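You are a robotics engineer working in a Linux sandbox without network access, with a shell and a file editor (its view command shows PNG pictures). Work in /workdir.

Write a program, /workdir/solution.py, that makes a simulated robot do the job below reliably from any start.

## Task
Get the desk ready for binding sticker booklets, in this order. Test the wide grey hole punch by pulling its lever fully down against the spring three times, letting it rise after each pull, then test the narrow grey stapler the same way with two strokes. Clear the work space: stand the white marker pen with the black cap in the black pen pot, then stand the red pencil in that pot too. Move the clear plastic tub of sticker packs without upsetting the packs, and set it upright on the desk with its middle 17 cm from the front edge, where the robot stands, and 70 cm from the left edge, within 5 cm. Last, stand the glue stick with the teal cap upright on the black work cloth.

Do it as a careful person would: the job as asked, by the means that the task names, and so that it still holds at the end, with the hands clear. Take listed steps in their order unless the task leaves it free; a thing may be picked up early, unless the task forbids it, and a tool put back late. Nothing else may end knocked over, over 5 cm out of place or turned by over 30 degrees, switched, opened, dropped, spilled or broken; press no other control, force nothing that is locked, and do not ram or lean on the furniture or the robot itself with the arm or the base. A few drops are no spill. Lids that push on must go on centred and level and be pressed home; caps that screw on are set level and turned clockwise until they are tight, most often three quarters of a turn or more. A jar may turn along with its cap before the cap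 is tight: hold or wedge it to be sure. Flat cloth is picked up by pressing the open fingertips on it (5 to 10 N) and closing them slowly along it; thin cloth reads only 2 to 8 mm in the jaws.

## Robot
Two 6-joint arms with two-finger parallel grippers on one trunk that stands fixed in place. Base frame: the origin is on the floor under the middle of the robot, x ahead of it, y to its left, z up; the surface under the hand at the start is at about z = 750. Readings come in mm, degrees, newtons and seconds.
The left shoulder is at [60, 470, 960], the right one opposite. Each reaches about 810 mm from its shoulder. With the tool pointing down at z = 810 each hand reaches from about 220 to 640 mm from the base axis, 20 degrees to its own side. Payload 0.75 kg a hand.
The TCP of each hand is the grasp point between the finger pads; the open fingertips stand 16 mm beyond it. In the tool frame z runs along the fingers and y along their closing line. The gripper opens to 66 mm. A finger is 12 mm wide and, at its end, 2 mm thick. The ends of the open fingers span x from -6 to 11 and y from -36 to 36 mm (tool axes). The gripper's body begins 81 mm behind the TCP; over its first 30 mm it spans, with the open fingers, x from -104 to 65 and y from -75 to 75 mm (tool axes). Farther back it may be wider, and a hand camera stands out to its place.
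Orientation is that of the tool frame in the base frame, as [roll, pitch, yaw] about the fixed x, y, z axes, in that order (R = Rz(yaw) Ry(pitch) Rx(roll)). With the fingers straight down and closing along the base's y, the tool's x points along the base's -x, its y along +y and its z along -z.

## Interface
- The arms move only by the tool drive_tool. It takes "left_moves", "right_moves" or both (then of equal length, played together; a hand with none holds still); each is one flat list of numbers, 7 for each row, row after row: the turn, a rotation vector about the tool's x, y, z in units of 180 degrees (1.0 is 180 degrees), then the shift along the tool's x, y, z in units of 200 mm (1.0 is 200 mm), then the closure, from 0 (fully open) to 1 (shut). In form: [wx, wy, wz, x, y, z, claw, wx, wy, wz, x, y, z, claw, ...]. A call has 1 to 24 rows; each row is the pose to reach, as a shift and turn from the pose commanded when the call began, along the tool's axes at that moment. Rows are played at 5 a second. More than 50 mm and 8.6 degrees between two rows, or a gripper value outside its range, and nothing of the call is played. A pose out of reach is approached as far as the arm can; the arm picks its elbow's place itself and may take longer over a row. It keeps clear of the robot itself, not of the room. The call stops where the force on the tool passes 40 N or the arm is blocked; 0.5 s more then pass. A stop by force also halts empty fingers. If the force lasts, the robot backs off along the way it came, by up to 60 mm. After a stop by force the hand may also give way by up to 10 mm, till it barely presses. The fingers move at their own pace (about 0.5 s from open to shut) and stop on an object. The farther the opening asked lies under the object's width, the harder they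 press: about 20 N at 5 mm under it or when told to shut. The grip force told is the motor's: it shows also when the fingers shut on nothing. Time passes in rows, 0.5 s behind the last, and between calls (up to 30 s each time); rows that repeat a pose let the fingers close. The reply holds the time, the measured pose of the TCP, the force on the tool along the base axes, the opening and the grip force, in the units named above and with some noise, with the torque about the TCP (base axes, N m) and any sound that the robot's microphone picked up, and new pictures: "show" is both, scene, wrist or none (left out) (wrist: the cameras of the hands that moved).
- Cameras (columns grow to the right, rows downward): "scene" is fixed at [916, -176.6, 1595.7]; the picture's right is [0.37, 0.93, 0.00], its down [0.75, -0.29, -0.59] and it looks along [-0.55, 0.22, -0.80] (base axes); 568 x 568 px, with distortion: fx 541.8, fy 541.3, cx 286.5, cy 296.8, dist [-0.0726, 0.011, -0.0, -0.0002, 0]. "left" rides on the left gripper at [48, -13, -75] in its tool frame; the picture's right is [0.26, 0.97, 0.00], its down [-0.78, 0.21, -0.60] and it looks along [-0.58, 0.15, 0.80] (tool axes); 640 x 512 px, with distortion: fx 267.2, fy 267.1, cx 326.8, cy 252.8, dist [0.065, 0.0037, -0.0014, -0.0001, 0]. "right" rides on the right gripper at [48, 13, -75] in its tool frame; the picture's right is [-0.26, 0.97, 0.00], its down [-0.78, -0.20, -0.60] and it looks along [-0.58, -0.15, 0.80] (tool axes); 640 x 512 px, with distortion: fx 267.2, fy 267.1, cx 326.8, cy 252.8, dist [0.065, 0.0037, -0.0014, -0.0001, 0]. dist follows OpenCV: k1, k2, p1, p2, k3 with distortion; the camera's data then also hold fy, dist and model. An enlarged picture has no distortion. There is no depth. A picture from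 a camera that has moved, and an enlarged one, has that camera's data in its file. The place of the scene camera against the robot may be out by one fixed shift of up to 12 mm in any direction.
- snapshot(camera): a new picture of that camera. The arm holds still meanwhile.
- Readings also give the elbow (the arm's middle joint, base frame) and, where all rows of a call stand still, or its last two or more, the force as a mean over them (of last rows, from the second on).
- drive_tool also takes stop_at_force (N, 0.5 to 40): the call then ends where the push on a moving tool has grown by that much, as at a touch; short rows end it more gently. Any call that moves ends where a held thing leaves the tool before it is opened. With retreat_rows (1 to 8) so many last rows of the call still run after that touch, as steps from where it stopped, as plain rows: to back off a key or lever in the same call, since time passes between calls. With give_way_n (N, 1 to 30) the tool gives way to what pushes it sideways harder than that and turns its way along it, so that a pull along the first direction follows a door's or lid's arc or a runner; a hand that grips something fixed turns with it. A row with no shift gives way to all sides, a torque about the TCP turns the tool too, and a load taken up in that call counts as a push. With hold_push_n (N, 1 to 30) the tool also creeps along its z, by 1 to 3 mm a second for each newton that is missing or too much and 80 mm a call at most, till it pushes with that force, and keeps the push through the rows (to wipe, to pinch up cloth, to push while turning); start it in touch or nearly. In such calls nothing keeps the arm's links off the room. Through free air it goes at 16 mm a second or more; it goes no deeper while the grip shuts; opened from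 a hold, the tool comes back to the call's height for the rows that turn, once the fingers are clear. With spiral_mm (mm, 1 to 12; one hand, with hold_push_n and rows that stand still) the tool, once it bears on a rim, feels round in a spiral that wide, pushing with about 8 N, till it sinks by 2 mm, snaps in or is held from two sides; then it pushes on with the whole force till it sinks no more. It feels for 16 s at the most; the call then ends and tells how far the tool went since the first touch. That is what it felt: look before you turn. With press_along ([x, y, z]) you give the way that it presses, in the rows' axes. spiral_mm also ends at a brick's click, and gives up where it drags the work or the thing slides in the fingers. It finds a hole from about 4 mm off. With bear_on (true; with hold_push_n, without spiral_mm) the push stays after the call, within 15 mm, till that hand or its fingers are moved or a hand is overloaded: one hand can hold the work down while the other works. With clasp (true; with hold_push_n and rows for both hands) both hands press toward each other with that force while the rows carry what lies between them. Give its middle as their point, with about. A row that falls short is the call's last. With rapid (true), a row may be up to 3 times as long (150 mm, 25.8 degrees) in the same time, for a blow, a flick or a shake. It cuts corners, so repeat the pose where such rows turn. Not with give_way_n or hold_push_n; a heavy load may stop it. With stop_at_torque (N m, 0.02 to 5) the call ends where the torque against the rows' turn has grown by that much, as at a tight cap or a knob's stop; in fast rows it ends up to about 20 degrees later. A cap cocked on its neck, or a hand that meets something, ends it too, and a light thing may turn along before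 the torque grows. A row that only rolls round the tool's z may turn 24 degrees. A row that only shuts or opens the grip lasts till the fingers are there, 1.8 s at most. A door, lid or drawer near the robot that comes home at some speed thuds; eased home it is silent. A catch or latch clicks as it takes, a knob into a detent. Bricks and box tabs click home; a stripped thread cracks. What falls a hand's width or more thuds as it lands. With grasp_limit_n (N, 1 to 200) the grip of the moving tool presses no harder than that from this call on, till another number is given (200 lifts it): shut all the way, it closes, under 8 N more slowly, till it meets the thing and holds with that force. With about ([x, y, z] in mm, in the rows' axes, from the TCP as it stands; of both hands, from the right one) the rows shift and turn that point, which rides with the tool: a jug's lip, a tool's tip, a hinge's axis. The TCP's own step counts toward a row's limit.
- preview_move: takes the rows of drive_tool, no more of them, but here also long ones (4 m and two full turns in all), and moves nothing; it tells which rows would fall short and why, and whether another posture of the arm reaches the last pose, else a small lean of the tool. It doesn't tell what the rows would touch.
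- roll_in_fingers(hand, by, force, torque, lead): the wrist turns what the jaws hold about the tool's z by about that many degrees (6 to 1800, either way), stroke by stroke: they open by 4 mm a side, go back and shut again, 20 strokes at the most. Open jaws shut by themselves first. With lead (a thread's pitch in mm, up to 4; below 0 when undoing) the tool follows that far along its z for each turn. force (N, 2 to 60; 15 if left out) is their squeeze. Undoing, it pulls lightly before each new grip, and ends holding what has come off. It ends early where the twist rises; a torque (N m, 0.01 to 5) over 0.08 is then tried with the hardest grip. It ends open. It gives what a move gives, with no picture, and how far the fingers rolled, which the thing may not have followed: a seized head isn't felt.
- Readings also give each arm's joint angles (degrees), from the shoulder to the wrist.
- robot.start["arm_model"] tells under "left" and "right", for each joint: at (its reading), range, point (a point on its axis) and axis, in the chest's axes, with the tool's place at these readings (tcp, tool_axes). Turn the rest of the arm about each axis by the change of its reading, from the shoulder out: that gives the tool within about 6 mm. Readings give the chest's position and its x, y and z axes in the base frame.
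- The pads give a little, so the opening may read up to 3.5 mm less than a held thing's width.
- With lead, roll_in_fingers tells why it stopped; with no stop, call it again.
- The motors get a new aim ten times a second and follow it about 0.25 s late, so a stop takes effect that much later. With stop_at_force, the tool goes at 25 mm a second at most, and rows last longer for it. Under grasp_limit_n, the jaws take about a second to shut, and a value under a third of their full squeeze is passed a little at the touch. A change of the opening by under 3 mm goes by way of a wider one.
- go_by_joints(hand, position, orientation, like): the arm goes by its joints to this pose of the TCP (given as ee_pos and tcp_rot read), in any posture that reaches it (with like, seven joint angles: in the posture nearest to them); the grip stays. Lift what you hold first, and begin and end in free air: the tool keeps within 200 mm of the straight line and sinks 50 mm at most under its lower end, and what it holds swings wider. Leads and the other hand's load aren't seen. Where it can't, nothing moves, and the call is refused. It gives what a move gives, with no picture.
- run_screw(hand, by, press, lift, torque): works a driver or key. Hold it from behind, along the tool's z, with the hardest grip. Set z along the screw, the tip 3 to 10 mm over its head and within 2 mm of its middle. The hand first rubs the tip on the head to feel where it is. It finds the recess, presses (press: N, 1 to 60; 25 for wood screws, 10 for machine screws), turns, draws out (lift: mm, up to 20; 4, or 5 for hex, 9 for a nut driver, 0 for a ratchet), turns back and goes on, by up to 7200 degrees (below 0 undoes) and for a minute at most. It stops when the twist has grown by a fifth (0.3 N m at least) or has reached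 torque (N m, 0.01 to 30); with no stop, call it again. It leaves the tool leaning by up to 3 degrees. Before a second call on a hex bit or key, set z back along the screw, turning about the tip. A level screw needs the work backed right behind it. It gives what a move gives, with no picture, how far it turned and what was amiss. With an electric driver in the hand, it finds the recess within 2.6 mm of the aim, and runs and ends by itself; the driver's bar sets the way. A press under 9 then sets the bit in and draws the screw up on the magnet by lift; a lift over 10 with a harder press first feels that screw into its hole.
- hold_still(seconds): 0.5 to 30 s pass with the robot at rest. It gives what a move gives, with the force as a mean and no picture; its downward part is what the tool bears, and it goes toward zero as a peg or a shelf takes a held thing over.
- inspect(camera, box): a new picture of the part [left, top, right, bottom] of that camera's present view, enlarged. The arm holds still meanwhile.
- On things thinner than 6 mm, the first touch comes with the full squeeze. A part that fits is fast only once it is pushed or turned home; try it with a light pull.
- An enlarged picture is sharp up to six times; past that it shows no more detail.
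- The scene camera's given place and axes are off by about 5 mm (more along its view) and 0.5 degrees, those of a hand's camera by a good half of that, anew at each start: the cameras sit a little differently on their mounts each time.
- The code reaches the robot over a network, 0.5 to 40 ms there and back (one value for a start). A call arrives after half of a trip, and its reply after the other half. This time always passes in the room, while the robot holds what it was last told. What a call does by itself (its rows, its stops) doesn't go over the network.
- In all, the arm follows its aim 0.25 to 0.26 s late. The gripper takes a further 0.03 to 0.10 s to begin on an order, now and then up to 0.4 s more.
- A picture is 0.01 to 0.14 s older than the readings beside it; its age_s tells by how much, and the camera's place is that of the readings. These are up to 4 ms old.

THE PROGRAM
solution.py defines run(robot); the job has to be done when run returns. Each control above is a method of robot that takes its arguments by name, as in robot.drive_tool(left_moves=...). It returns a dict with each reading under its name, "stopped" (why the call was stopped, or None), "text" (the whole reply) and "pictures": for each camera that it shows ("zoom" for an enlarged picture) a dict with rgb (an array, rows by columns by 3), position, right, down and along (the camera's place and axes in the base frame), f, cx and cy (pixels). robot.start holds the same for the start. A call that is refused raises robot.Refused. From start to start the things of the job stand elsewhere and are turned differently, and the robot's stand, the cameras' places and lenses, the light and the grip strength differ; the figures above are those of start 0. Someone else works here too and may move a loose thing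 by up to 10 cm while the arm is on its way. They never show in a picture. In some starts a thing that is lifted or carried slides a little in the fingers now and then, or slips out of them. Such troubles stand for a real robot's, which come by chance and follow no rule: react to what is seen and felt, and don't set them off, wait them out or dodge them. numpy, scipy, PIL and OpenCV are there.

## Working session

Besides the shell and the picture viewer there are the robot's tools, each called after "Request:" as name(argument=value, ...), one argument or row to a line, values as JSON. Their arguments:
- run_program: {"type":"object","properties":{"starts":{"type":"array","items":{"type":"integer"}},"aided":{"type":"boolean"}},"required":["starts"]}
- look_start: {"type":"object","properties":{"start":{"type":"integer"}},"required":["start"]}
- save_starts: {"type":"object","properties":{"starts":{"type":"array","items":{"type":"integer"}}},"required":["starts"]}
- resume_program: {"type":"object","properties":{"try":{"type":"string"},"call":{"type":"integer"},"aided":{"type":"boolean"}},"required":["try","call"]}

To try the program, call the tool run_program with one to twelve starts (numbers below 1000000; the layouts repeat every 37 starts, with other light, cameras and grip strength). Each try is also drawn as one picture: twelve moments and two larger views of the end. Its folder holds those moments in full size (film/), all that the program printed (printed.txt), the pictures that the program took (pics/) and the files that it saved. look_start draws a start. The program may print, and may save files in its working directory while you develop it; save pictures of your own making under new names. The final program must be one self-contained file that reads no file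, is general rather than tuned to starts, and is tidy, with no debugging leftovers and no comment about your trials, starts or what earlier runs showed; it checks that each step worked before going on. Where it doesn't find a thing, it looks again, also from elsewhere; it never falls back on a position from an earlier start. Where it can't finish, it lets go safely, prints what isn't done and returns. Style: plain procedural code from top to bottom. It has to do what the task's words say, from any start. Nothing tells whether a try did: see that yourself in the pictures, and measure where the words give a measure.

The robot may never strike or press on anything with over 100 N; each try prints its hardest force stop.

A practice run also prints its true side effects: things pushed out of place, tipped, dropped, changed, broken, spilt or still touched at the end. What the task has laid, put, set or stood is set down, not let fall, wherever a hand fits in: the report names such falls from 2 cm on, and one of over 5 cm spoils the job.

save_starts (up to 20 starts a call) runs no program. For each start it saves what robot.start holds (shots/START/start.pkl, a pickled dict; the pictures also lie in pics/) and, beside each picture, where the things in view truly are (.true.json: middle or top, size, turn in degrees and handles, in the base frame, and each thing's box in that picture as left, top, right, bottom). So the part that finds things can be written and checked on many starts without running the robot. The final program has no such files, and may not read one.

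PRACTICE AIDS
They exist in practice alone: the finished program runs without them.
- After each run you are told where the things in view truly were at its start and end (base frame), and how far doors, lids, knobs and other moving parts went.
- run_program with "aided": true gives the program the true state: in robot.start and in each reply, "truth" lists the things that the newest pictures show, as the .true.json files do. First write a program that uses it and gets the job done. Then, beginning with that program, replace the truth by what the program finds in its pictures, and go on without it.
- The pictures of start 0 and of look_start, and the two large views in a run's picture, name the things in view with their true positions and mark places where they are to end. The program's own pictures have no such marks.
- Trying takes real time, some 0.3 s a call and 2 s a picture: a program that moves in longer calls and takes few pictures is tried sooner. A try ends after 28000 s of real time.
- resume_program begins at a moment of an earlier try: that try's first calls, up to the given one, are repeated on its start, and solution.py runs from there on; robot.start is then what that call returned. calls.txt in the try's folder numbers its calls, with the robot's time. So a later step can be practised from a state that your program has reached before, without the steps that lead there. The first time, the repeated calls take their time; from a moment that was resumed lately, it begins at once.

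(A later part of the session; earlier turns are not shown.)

View /workdir/viz/a.png

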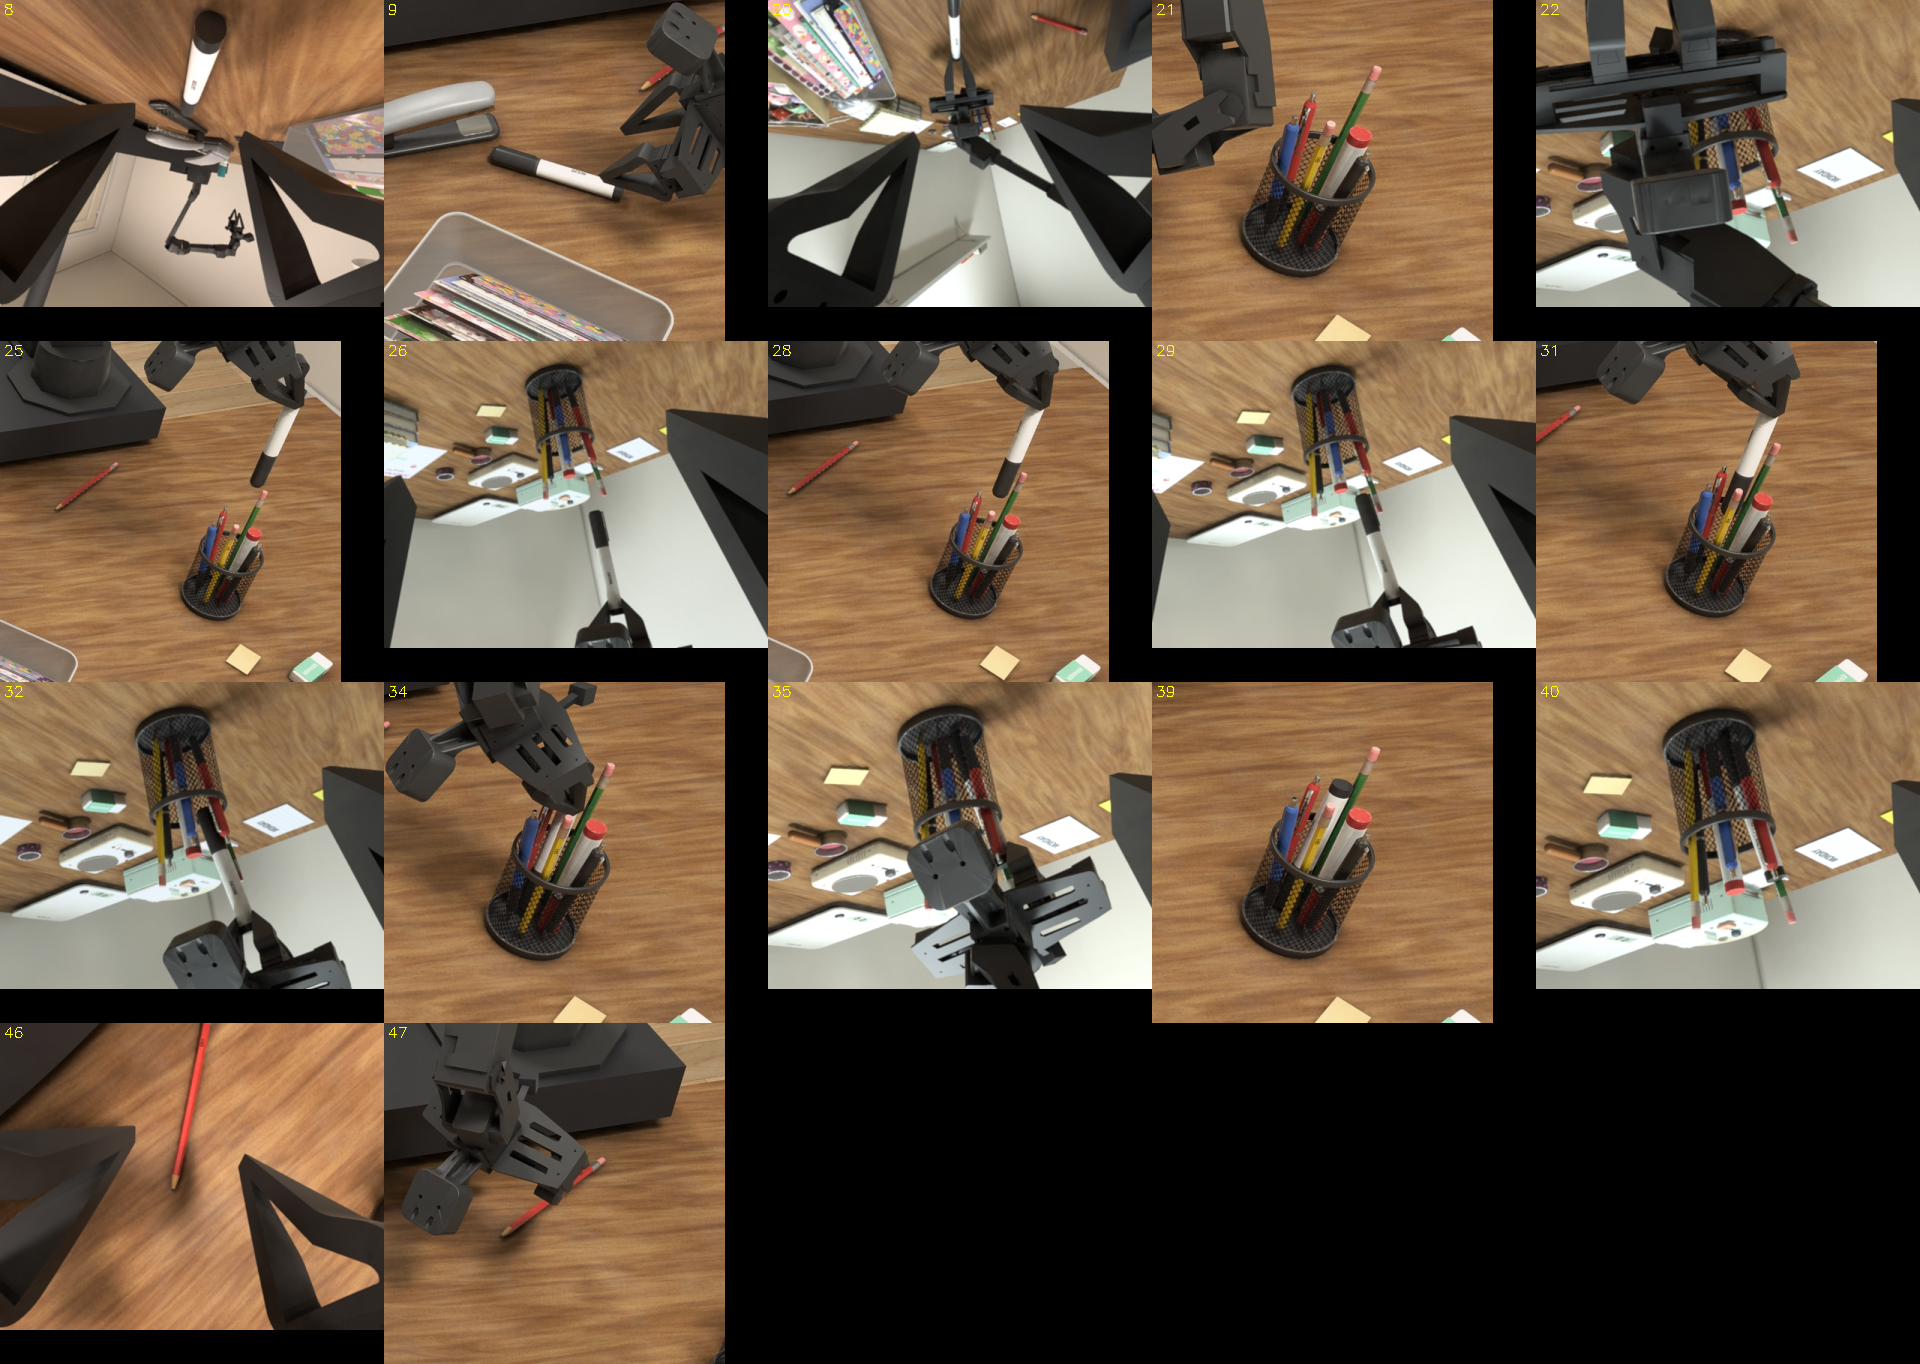

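View /workdir/viz/b.png

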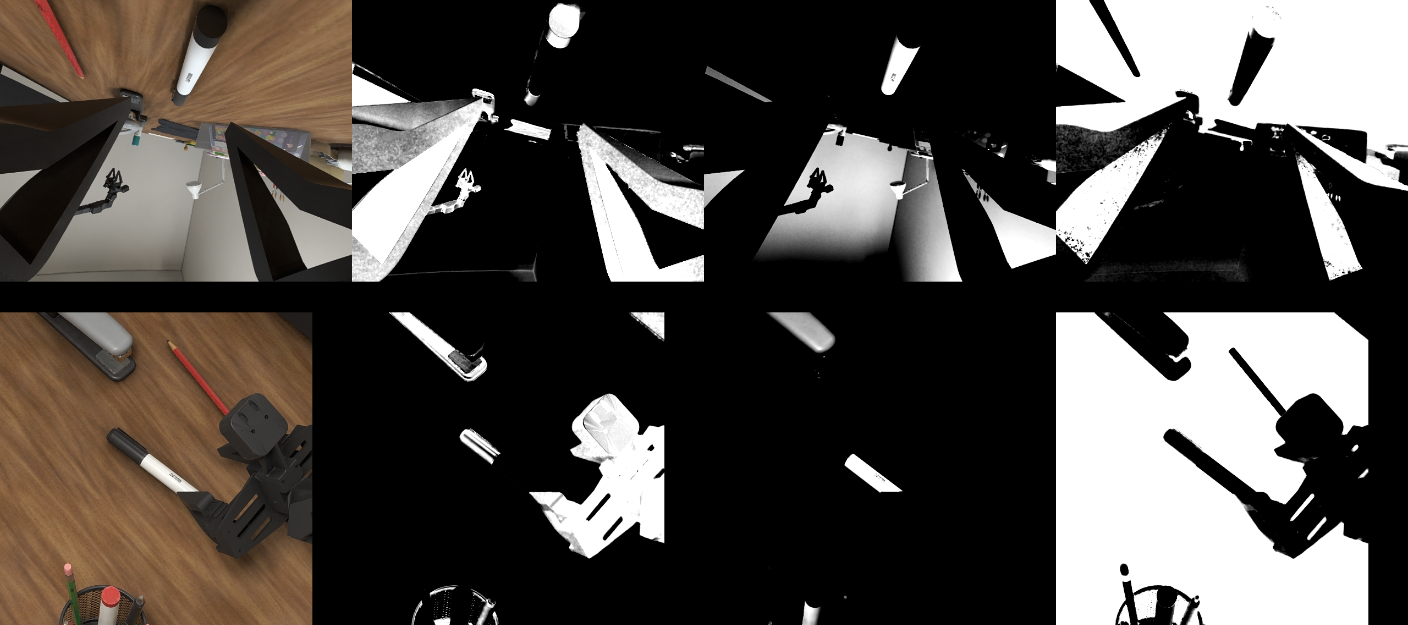

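```bash
cd /workdir; ls; ls dev dev/parts runs; wc -l dev/parts/*
```

```text
dev
pics
runs
shots
solution.py
start0
viz
dev:
an1.py
an2.py
an3.py
ba_004_start0.pkl
ba_004_start4.pkl
build.py
cal_1.npy
cal_11.npy
cal_18.npy
cal_2.npy
cal_28.npy
cal_31.npy
cal_32.npy
cal_33.npy
cal_5.npy
cal_6.npy
col.py
common.py
ds.py
explore_lib.py
fast.py
geo.py
logger.py
mkfast.py
o1
o2
par.sh
parts
pics.py
reg0.py
reg_004_start0.pkl
reg_004_start4.pkl
sol.py
t1.py
t2.py
t3.py
t4.py
t5.py
t6.py
t7.py
t8.py
t9.py
x1.py
x2.py
x3.py
x4.py

dev/parts:
10_geometry.py
20_clearance.py
30_motion.py
40_pictures.py
50_finding.py
55_survey.py
60_levers.py
65_holding.py
70_rods.py

runs:
003_start0
004_start0
004_start4
005_start0
006_start1
006_start11
006_start18
006_start2
006_start28
006_start31
006_start32
006_start33
006_start5
006_start6
007_start33
007_start6
008_start2
008_start31
  135 dev/parts/10_geometry.py
   66 dev/parts/20_clearance.py
  162 dev/parts/30_motion.py
  210 dev/parts/40_pictures.py
  166 dev/parts/50_finding.py
  116 dev/parts/55_survey.py
   63 dev/parts/60_levers.py
   77 dev/parts/65_holding.py
  257 dev/parts/70_rods.py
 1252 total
```

```bash
cd /workdir/dev/parts; cat 10_geometry* 20_clearance* 30_motion*
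```

```text
"""Get the desk ready for binding sticker booklets.

The arms' readings and the cameras' places are first calibrated against each other by the grain of the desk.
Every thing is then found by fitting a small colour model to the pictures, just before it is handled, and every
step is checked before the next one begins. Lengths are in mm, angles in degrees, poses are 4 x 4 matrices.
"""
import cv2
import numpy as np
from scipy.optimize import least_squares
from scipy.spatial.transform import Rotation

DESK = 750.0
UP = np.array([0.0, 0.0, 1.0])
SIDE = {"left": -1, "right": 1}
OTHER = {"left": "right", "right": "left"}
UPPER_ARM = np.array([60.0, 0.0, 300.0])
FOREARM = 300.0
HAND_LENGTH = 199.6
FULL_OPENING = 66.0
JOINT_LOW = np.array([-120, -95, 8, -168, 10, -169])
JOINT_HIGH = np.array([120, 65, 168, 168, 120, 169])


# ------------------------------------------------------------------------------------------------ geometry

def turn_y(angle):
    c, s = np.cos(np.radians(angle)), np.sin(np.radians(angle))
    return np.array([[c, 0, s], [0, 1, 0], [-s, 0, c]])


def turn_z(angle):
    c, s = np.cos(np.radians(angle)), np.sin(np.radians(angle))
    return np.array([[c, -s, 0], [s, c, 0], [0, 0, 1]])


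def frame(position=(0, 0, 0), axes=np.eye(3)):
    pose = np.eye(4)
    pose[:3, :3], pose[:3, 3] = axes, position
    return pose


def twist(six):
    """The pose given by a rotation vector and a shift."""
    return frame(six[3:], cv2.Rodrigues(np.radians(six[:3]))[0])


def shifted(pose, shift):
    return frame(shift) @ pose


def place(pose, points):
    return np.asarray(points, float) @ pose[:3, :3].T + pose[:3, 3]


def unit(vector):
    return vector / np.maximum(np.linalg.norm(vector, axis=-1, keepdims=True), 1e-9)


def heading(vector):
    return np.degrees(np.arctan2(vector[1], vector[0]))


def angle_between(a, b):
    return np.degrees(np.arccos(np.clip(unit(a) @ unit(b), -1, 1)))


def difference(a, b):
    """The rotation vector and the shift that lead from pose a to pose b, along the axes of a."""
    step = np.linalg.inv(a) @ b
    return Rotation.from_matrix(step[:3, :3]).as_rotvec(degrees=True), step[:3, 3]


def between(a, b, shift_step, turn_step):
    """Evenly spaced poses on the straight way from a (left out) to b."""
    turn, shift = difference(a, b)
    count = int(max(np.linalg.norm(shift) / shift_step, np.linalg.norm(turn) / turn_step)) + 1
    return [a @ twist(np.r_[turn, shift] * k / count) for k in range(1, count + 1)]


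def pointing(azimuth, lean, roll):
    """Tool axes with the fingers leaning from straight down toward the azimuth."""
    return turn_z(azimuth) @ turn_y(180 - lean) @ turn_z(roll)


def shoulder(hand):
    return np.array([60.0, -470.0 * SIDE[hand], 960.0])


def elbow(hand, joints):
    return shoulder(hand) + turn_z(SIDE[hand] * joints[0]) @ turn_y(joints[1]) @ UPPER_ARM


def tool_at(hand, joints):
    side = SIDE[hand]
    forearm = turn_z(side * joints[0]) @ turn_y(joints[1] + joints[2])
    axes = forearm @ turn_z(side * joints[3]) @ turn_y(joints[4]) @ turn_z(side * joints[5])
    return frame(elbow(hand, joints) + FOREARM * forearm[:, 2] + HAND_LENGTH * axes[:, 2], axes)


def solve_joints(hand, pose):
    """The elbow-up joint angles for a tool pose; a pose out of reach gives a stretched arm."""
    side, upper = SIDE[hand], np.linalg.norm(UPPER_ARM)
    wrist = pose[:3, 3] - HAND_LENGTH * pose[:3, 2] - shoulder(hand)
    reach = np.clip(np.linalg.norm(wrist), 20, upper + FOREARM - 1e-6)
    bend = np.degrees(np.arccos((reach ** 2 - upper ** 2 - FOREARM ** 2) / (2 * upper * FOREARM)))
    rise = np.degrees(np.arccos((reach ** 2 + upper ** 2 - FOREARM ** 2) / (2 * upper * reach)))
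    pitch = heading([wrist[2], np.hypot(wrist[0], wrist[1])]) - rise
    crank = heading(UPPER_ARM[[2, 0]])
    rest = (turn_z(heading(wrist)) @ turn_y(pitch + bend)).T @ pose[:3, :3]
    return np.array([side * heading(wrist), pitch - crank, bend + crank, side * heading(rest[:2, 2]),
                     np.degrees(np.arccos(np.clip(rest[2, 2], -1, 1))), side * heading([-rest[2, 0], rest[2, 1]])])


def reach_joints(hand, pose):
    """The joint angles for a pose that lies well within the arm's range, or None."""
    joints = solve_joints(hand, pose)
    usable = (joints > JOINT_LOW).all() and (joints < JOINT_HIGH).all() and joints[2] > 28
    return joints if usable else None


def straight_way(hand, poses, step=20.0):
    """The joint angles along straight lines through the poses, or None where the arm cannot follow them."""
    way = [solve_joints(hand, poses[0])]
    for a, b in zip(poses, poses[1:]):
        for pose in between(a, b, step, step / 4):
            joints = reach_joints(hand, pose)
            if joints is None or np.abs(joints - way[-1]).max() > 30:
                return None
            way.append(joints)
    return way


def joint_way(a, b):
    count = int(np.abs((b - a) / [3, 3, 3, 6, 6, 7]).max()) + 1
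    return [a + (b - a) * k / count for k in range(count + 1)]


# ----------------------------------------------------------------------------------------------- clearance

# Spheres (x, y, z, radius) in the tool's frame. A finger's y counts outward from its pad.
FINGER_BALLS = np.array([[-3, 1, 12, 3], [3, 1, 12, 3], [0, 2, 4, 6], [0, 5, -8, 9], [0, 9, -24, 13],
                         [0, 14, -44, 17], [0, 18, -66, 19]], float)
HAND_BALLS = np.array([[0, y, -97, 19] for y in (-60, -30, 0, 30, 60)]
                      + [[50, 13, -90, 15], [50, -13, -90, 15], [25, 0, -105, 18], [-40, 0, -105, 24],
                         [-80, 12, -106, 26], [-80, -12, -106, 26], [0, 0, -130, 36], [0, 0, -165, 32],
                         [0, 0, -200, 34]], float)
# Upright blocks: x, y, yaw, half length, half width, rounding added all round, height of the top.
ROBOT_BLOCKS = [(0, 0, 0, 165, 592, 0, 835), (60, 470, 0, 0, 0, 85, 985), (60, -470, 0, 0, 0, 85, 985)]


def carry_balls(pose, balls):
    return np.c_[place(pose, balls[:, :3]), balls[:, 3]]


def finger_balls(opening):
    one = FINGER_BALLS + [0, opening / 2, 0, 0]
    return np.r_[one, one * [1, -1, 1, 1]]


def rod_balls(a, b, radius):
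    count = int(np.linalg.norm(np.subtract(b, a)) / radius / 1.5) + 2
    return np.c_[np.linspace(a, b, count), np.full(count, radius)]


def arm_balls(hand, joints, opening):
    """Spheres round the fingers, the hand and the forearm."""
    pose = tool_at(hand, joints)
    forearm = rod_balls(pose[:3, 3] - HAND_LENGTH * pose[:3, 2], elbow(hand, joints), 36)
    return np.r_[carry_balls(pose, np.r_[finger_balls(opening), HAND_BALLS]), forearm]


def block_gaps(balls, blocks):
    """How far each sphere stays from the nearest block."""
    x, y, yaw, length, width, rounding, top = np.array(blocks, float).T[:, :, None]
    dx, dy, c, s = balls[:, 0] - x, balls[:, 1] - y, np.cos(np.radians(yaw)), np.sin(np.radians(yaw))
    aside = np.hypot(np.maximum(np.abs(c * dx + s * dy) - length, 0), np.maximum(np.abs(c * dy - s * dx) - width, 0))
    aside, above = aside - rounding, balls[:, 2] - top
    outside = np.hypot(np.maximum(aside, 0), np.maximum(above, 0)) + np.minimum(np.maximum(aside, above), 0)
    return outside.min(0) - balls[:, 3]


def ball_gap(a, b):
    return (np.linalg.norm(a[:, None, :3] - b[None, :, :3], axis=-1) - a[:, None, 3] - b[None, :, 3]).min()


def blocks_but(job, *names):
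    """The robot's stand and the things on the desk as last seen, without the named ones."""
    return ROBOT_BLOCKS + [thing["block"] for name, thing in job["things"].items() if name not in names]


def way_gaps(job, hand, way, load=None):
    """The clearance of the arm and its load from the desk, the things and the other arm along a way."""
    other = arm_balls(OTHER[hand], true_joints(job, OTHER[hand]), FULL_OPENING) + [0, 0, 0, 20]
    blocks, gaps = blocks_but(job), []
    for joints in way:
        balls = arm_balls(hand, joints, opening_of(job, hand))
        if load is not None:
            balls = np.r_[balls, carry_balls(tool_at(hand, joints), load)]
        gaps.append(min(block_gaps(balls, blocks).min(), (balls[:, 2] - balls[:, 3]).min() - DESK,
                        ball_gap(balls, other)))
    return np.array(gaps)


# -------------------------------------------------------------------------------------------------- motion

STICTION = np.array([0.1, 0.75, 0.3, 0.12, 0.2, 0.22])
SOFTNESS = np.array([0.2, 0.2, 0.2, 0.65, 0.65, 0.65])  # degrees that each joint yields to one newton metre


def new_job(robot):
    job = {"robot": robot, "reading": robot.start, "things": {}, "scene_error": np.zeros(6), "wood": {},
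           "last_view": {}, "grip": None}
    for hand in SIDE:
        job[hand] = {"aim": read_pose(job, hand), "closure": 0.0, "direction": np.zeros(6),
                     "lag": {1: -STICTION, -1: STICTION.copy()}, "offsets": np.zeros(6), "mount_error": np.zeros(6),
                     "base_error": np.zeros(3)}
    return job


def read_pose(job, hand):
    axes = Rotation.from_euler("xyz", job["reading"][hand + "_tcp_rot"], degrees=True).as_matrix()
    return frame(job["reading"][hand + "_ee_pos"], axes)


def read_joints(job, hand):
    return solve_joints(hand, read_pose(job, hand))


def as_true(job, hand, joints):
    """The joint angles of a faultless arm that would stand where this arm does when it reads these."""
    return solve_joints(hand, shifted(tool_at(hand, joints + job[hand]["offsets"]), job[hand]["base_error"]))


def as_read(job, hand, joints):
    return solve_joints(hand, shifted(tool_at(hand, joints), -job[hand]["base_error"])) - job[hand]["offsets"]


def true_joints(job, hand):
    return as_true(job, hand, read_joints(job, hand))


def true_pose(job, hand):
    return tool_at(hand, true_joints(job, hand))


def opening_of(job, hand):
    return job["reading"][hand + "_gripper_width"]


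def play(job, hand, aims, **options):
    """Command these tool poses, in rows and calls of the allowed size. Gives why it was stopped, or None."""
    arm = job[hand]
    poses = [pose for a, b in zip([arm["aim"]] + aims, aims) for pose in between(a, b, 48, 8.3)]
    calls = -(-len(poses) // 24)
    for part in np.array_split(np.array(poses), calls):
        rows = []
        for pose in part:
            turn, shift = difference(arm["aim"], pose)
            rows += [*(turn / 180), *(shift / 200), arm["closure"]]
        job["reading"] = job["robot"].drive_tool(**{hand + "_moves": [float(v) for v in rows]}, **options)
        arm["aim"] = part[-1]
        if job["reading"]["stopped"]:
            arm["aim"], arm["direction"] = read_pose(job, hand), np.zeros(6)
            arm["lag"] = {1: -STICTION, -1: STICTION.copy()}
            return job["reading"]["stopped"]
    return None


def yielding(hand, joints):
    """How far the joints give way to one newton that pushes the tool up."""
    rises = [tool_at(hand, joints + step)[2, 3] - tool_at(hand, joints)[2, 3] for step in np.eye(6)]
    return SOFTNESS * np.degrees(rises) / 1000


def follow(job, hand, way, learn=True, push=0.0, **options):
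    """Drive along true joint angles, aiming each joint ahead by the lag that friction gives it in its direction.

    With a push, the aim also leads by what it takes to end up pressing straight down with that force.
    """
    arm = job[hand]
    before = read_joints(job, hand)
    way = np.array([as_read(job, hand, joints) for joints in way])
    way = np.r_[way[:-1], [0.3 * way[-2] + 0.7 * way[-1]], way[-1:]]
    aim = solve_joints(hand, arm["aim"])
    lag, lead, aims = before - aim, push * yielding(hand, way[-1]), []
    for k in range(1, len(way)):
        step = way[k] - way[k - 1]
        arm["direction"] = np.where(np.abs(step) > 0.012, np.sign(step), arm["direction"])
        lag = np.where(np.abs(step) > 0.012, np.where(step > 0, arm["lag"][1], arm["lag"][-1]), lag)
        if k == 1:
            aims.append(way[0] - lag)
        aims.append(way[k] - lag - lead * k / (len(way) - 1))
    stopped = play(job, hand, [tool_at(hand, joints) for joints in aims + aims[-1:]], **options)
    if learn and not stopped:
        now = read_joints(job, hand)
        stuck = (np.abs(now - before) < 0.03) & (np.abs(way[-1] - now) > 0.08)
        seen = np.clip(now - aims[-1] - 0.12 * stuck * arm["direction"], -5, 5)
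        for sign in (1, -1):
            arm["lag"][sign] = np.where(arm["direction"] == sign, seen, arm["lag"][sign])
        width = np.clip(arm["lag"][-1] - arm["lag"][1], 0.5 * STICTION, 2.8 * STICTION + 0.2)
        arm["lag"] = {1: np.where(arm["direction"] < 0, arm["lag"][-1] - width, arm["lag"][1]),
                      -1: np.where(arm["direction"] < 0, arm["lag"][-1], arm["lag"][1] + width)}
    return stopped


def settle(job, hand, goal, within):
    """Correct the tool until it truly lies this near the goal."""
    for _ in range(6):
        turn, shift = difference(true_pose(job, hand), goal)
        if np.linalg.norm(shift) < within and np.linalg.norm(turn) < within / 2:
            return
        follow(job, hand, [true_joints(job, hand), solve_joints(hand, goal)])


def move(job, hand, goal, within=None, step=20.0, **options):
    """Move the tool along a straight line."""
    way = straight_way(hand, [true_pose(job, hand), goal], step)
    if way is None:
        way = joint_way(true_joints(job, hand), solve_joints(hand, goal))
    stopped = follow(job, hand, way, **options)
    if within and not stopped:
        settle(job, hand, goal, within)
    return stopped


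def above(hand, pose, height):
    """The joint angles for the pose raised by this much, drawn in toward the shoulder as far as need be."""
    inward = unit((shoulder(hand) - pose[:3, 3]) * [1, 1, 0])
    for back in range(0, int(height) + 1, 20):
        joints = reach_joints(hand, shifted(pose, height * UP + back * inward))
        if joints is not None:
            return joints
    return solve_joints(hand, pose)


def travel(job, hand, goal, load=None, within=None):
    """Go to a pose through free air, as low as keeps the arm and its load clear of everything."""
    start, end, best = true_joints(job, hand), solve_joints(hand, goal), None
    heights = (0, 40, 90, 150, 220, 300)
    for first, last in sorted(((a, b) for a in heights for b in heights), key=sum):
        corners = [start, above(hand, tool_at(hand, start), first), above(hand, goal, last), end]
        way = [start] + [q for a, b in zip(corners, corners[1:]) if np.abs(a - b).max() > 1e-3
                         for q in joint_way(a, b)[1:]] + [end]
        gaps = way_gaps(job, hand, way, load)
        along = np.r_[0, np.cumsum(np.abs(np.diff(way, axis=0)).max(1))]
        wanted = np.minimum(30, np.minimum(gaps[0] - 3 + along / 2, gaps[-1] - 3 + (along[-1] - along) / 2))
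        shortfall = (wanted - gaps).max()
        if best is None or shortfall < best[0]:
            best = shortfall, way[:-1] if len(way) > 2 else way
        if shortfall <= 0:
            break
    if best[0] > 22:
        raise RuntimeError(f"the {hand} arm has no clear way")
    if follow(job, hand, best[1]):
        raise RuntimeError(f"the {hand} arm was stopped on its way")
    if within:
        settle(job, hand, goal, within)


def set_fingers(job, hand, opening, **options):
    job[hand]["closure"] = float(np.clip(1 - opening / FULL_OPENING, 0, 1))
    play(job, hand, [job[hand]["aim"]] * 3, **options)
    return opening_of(job, hand)
```

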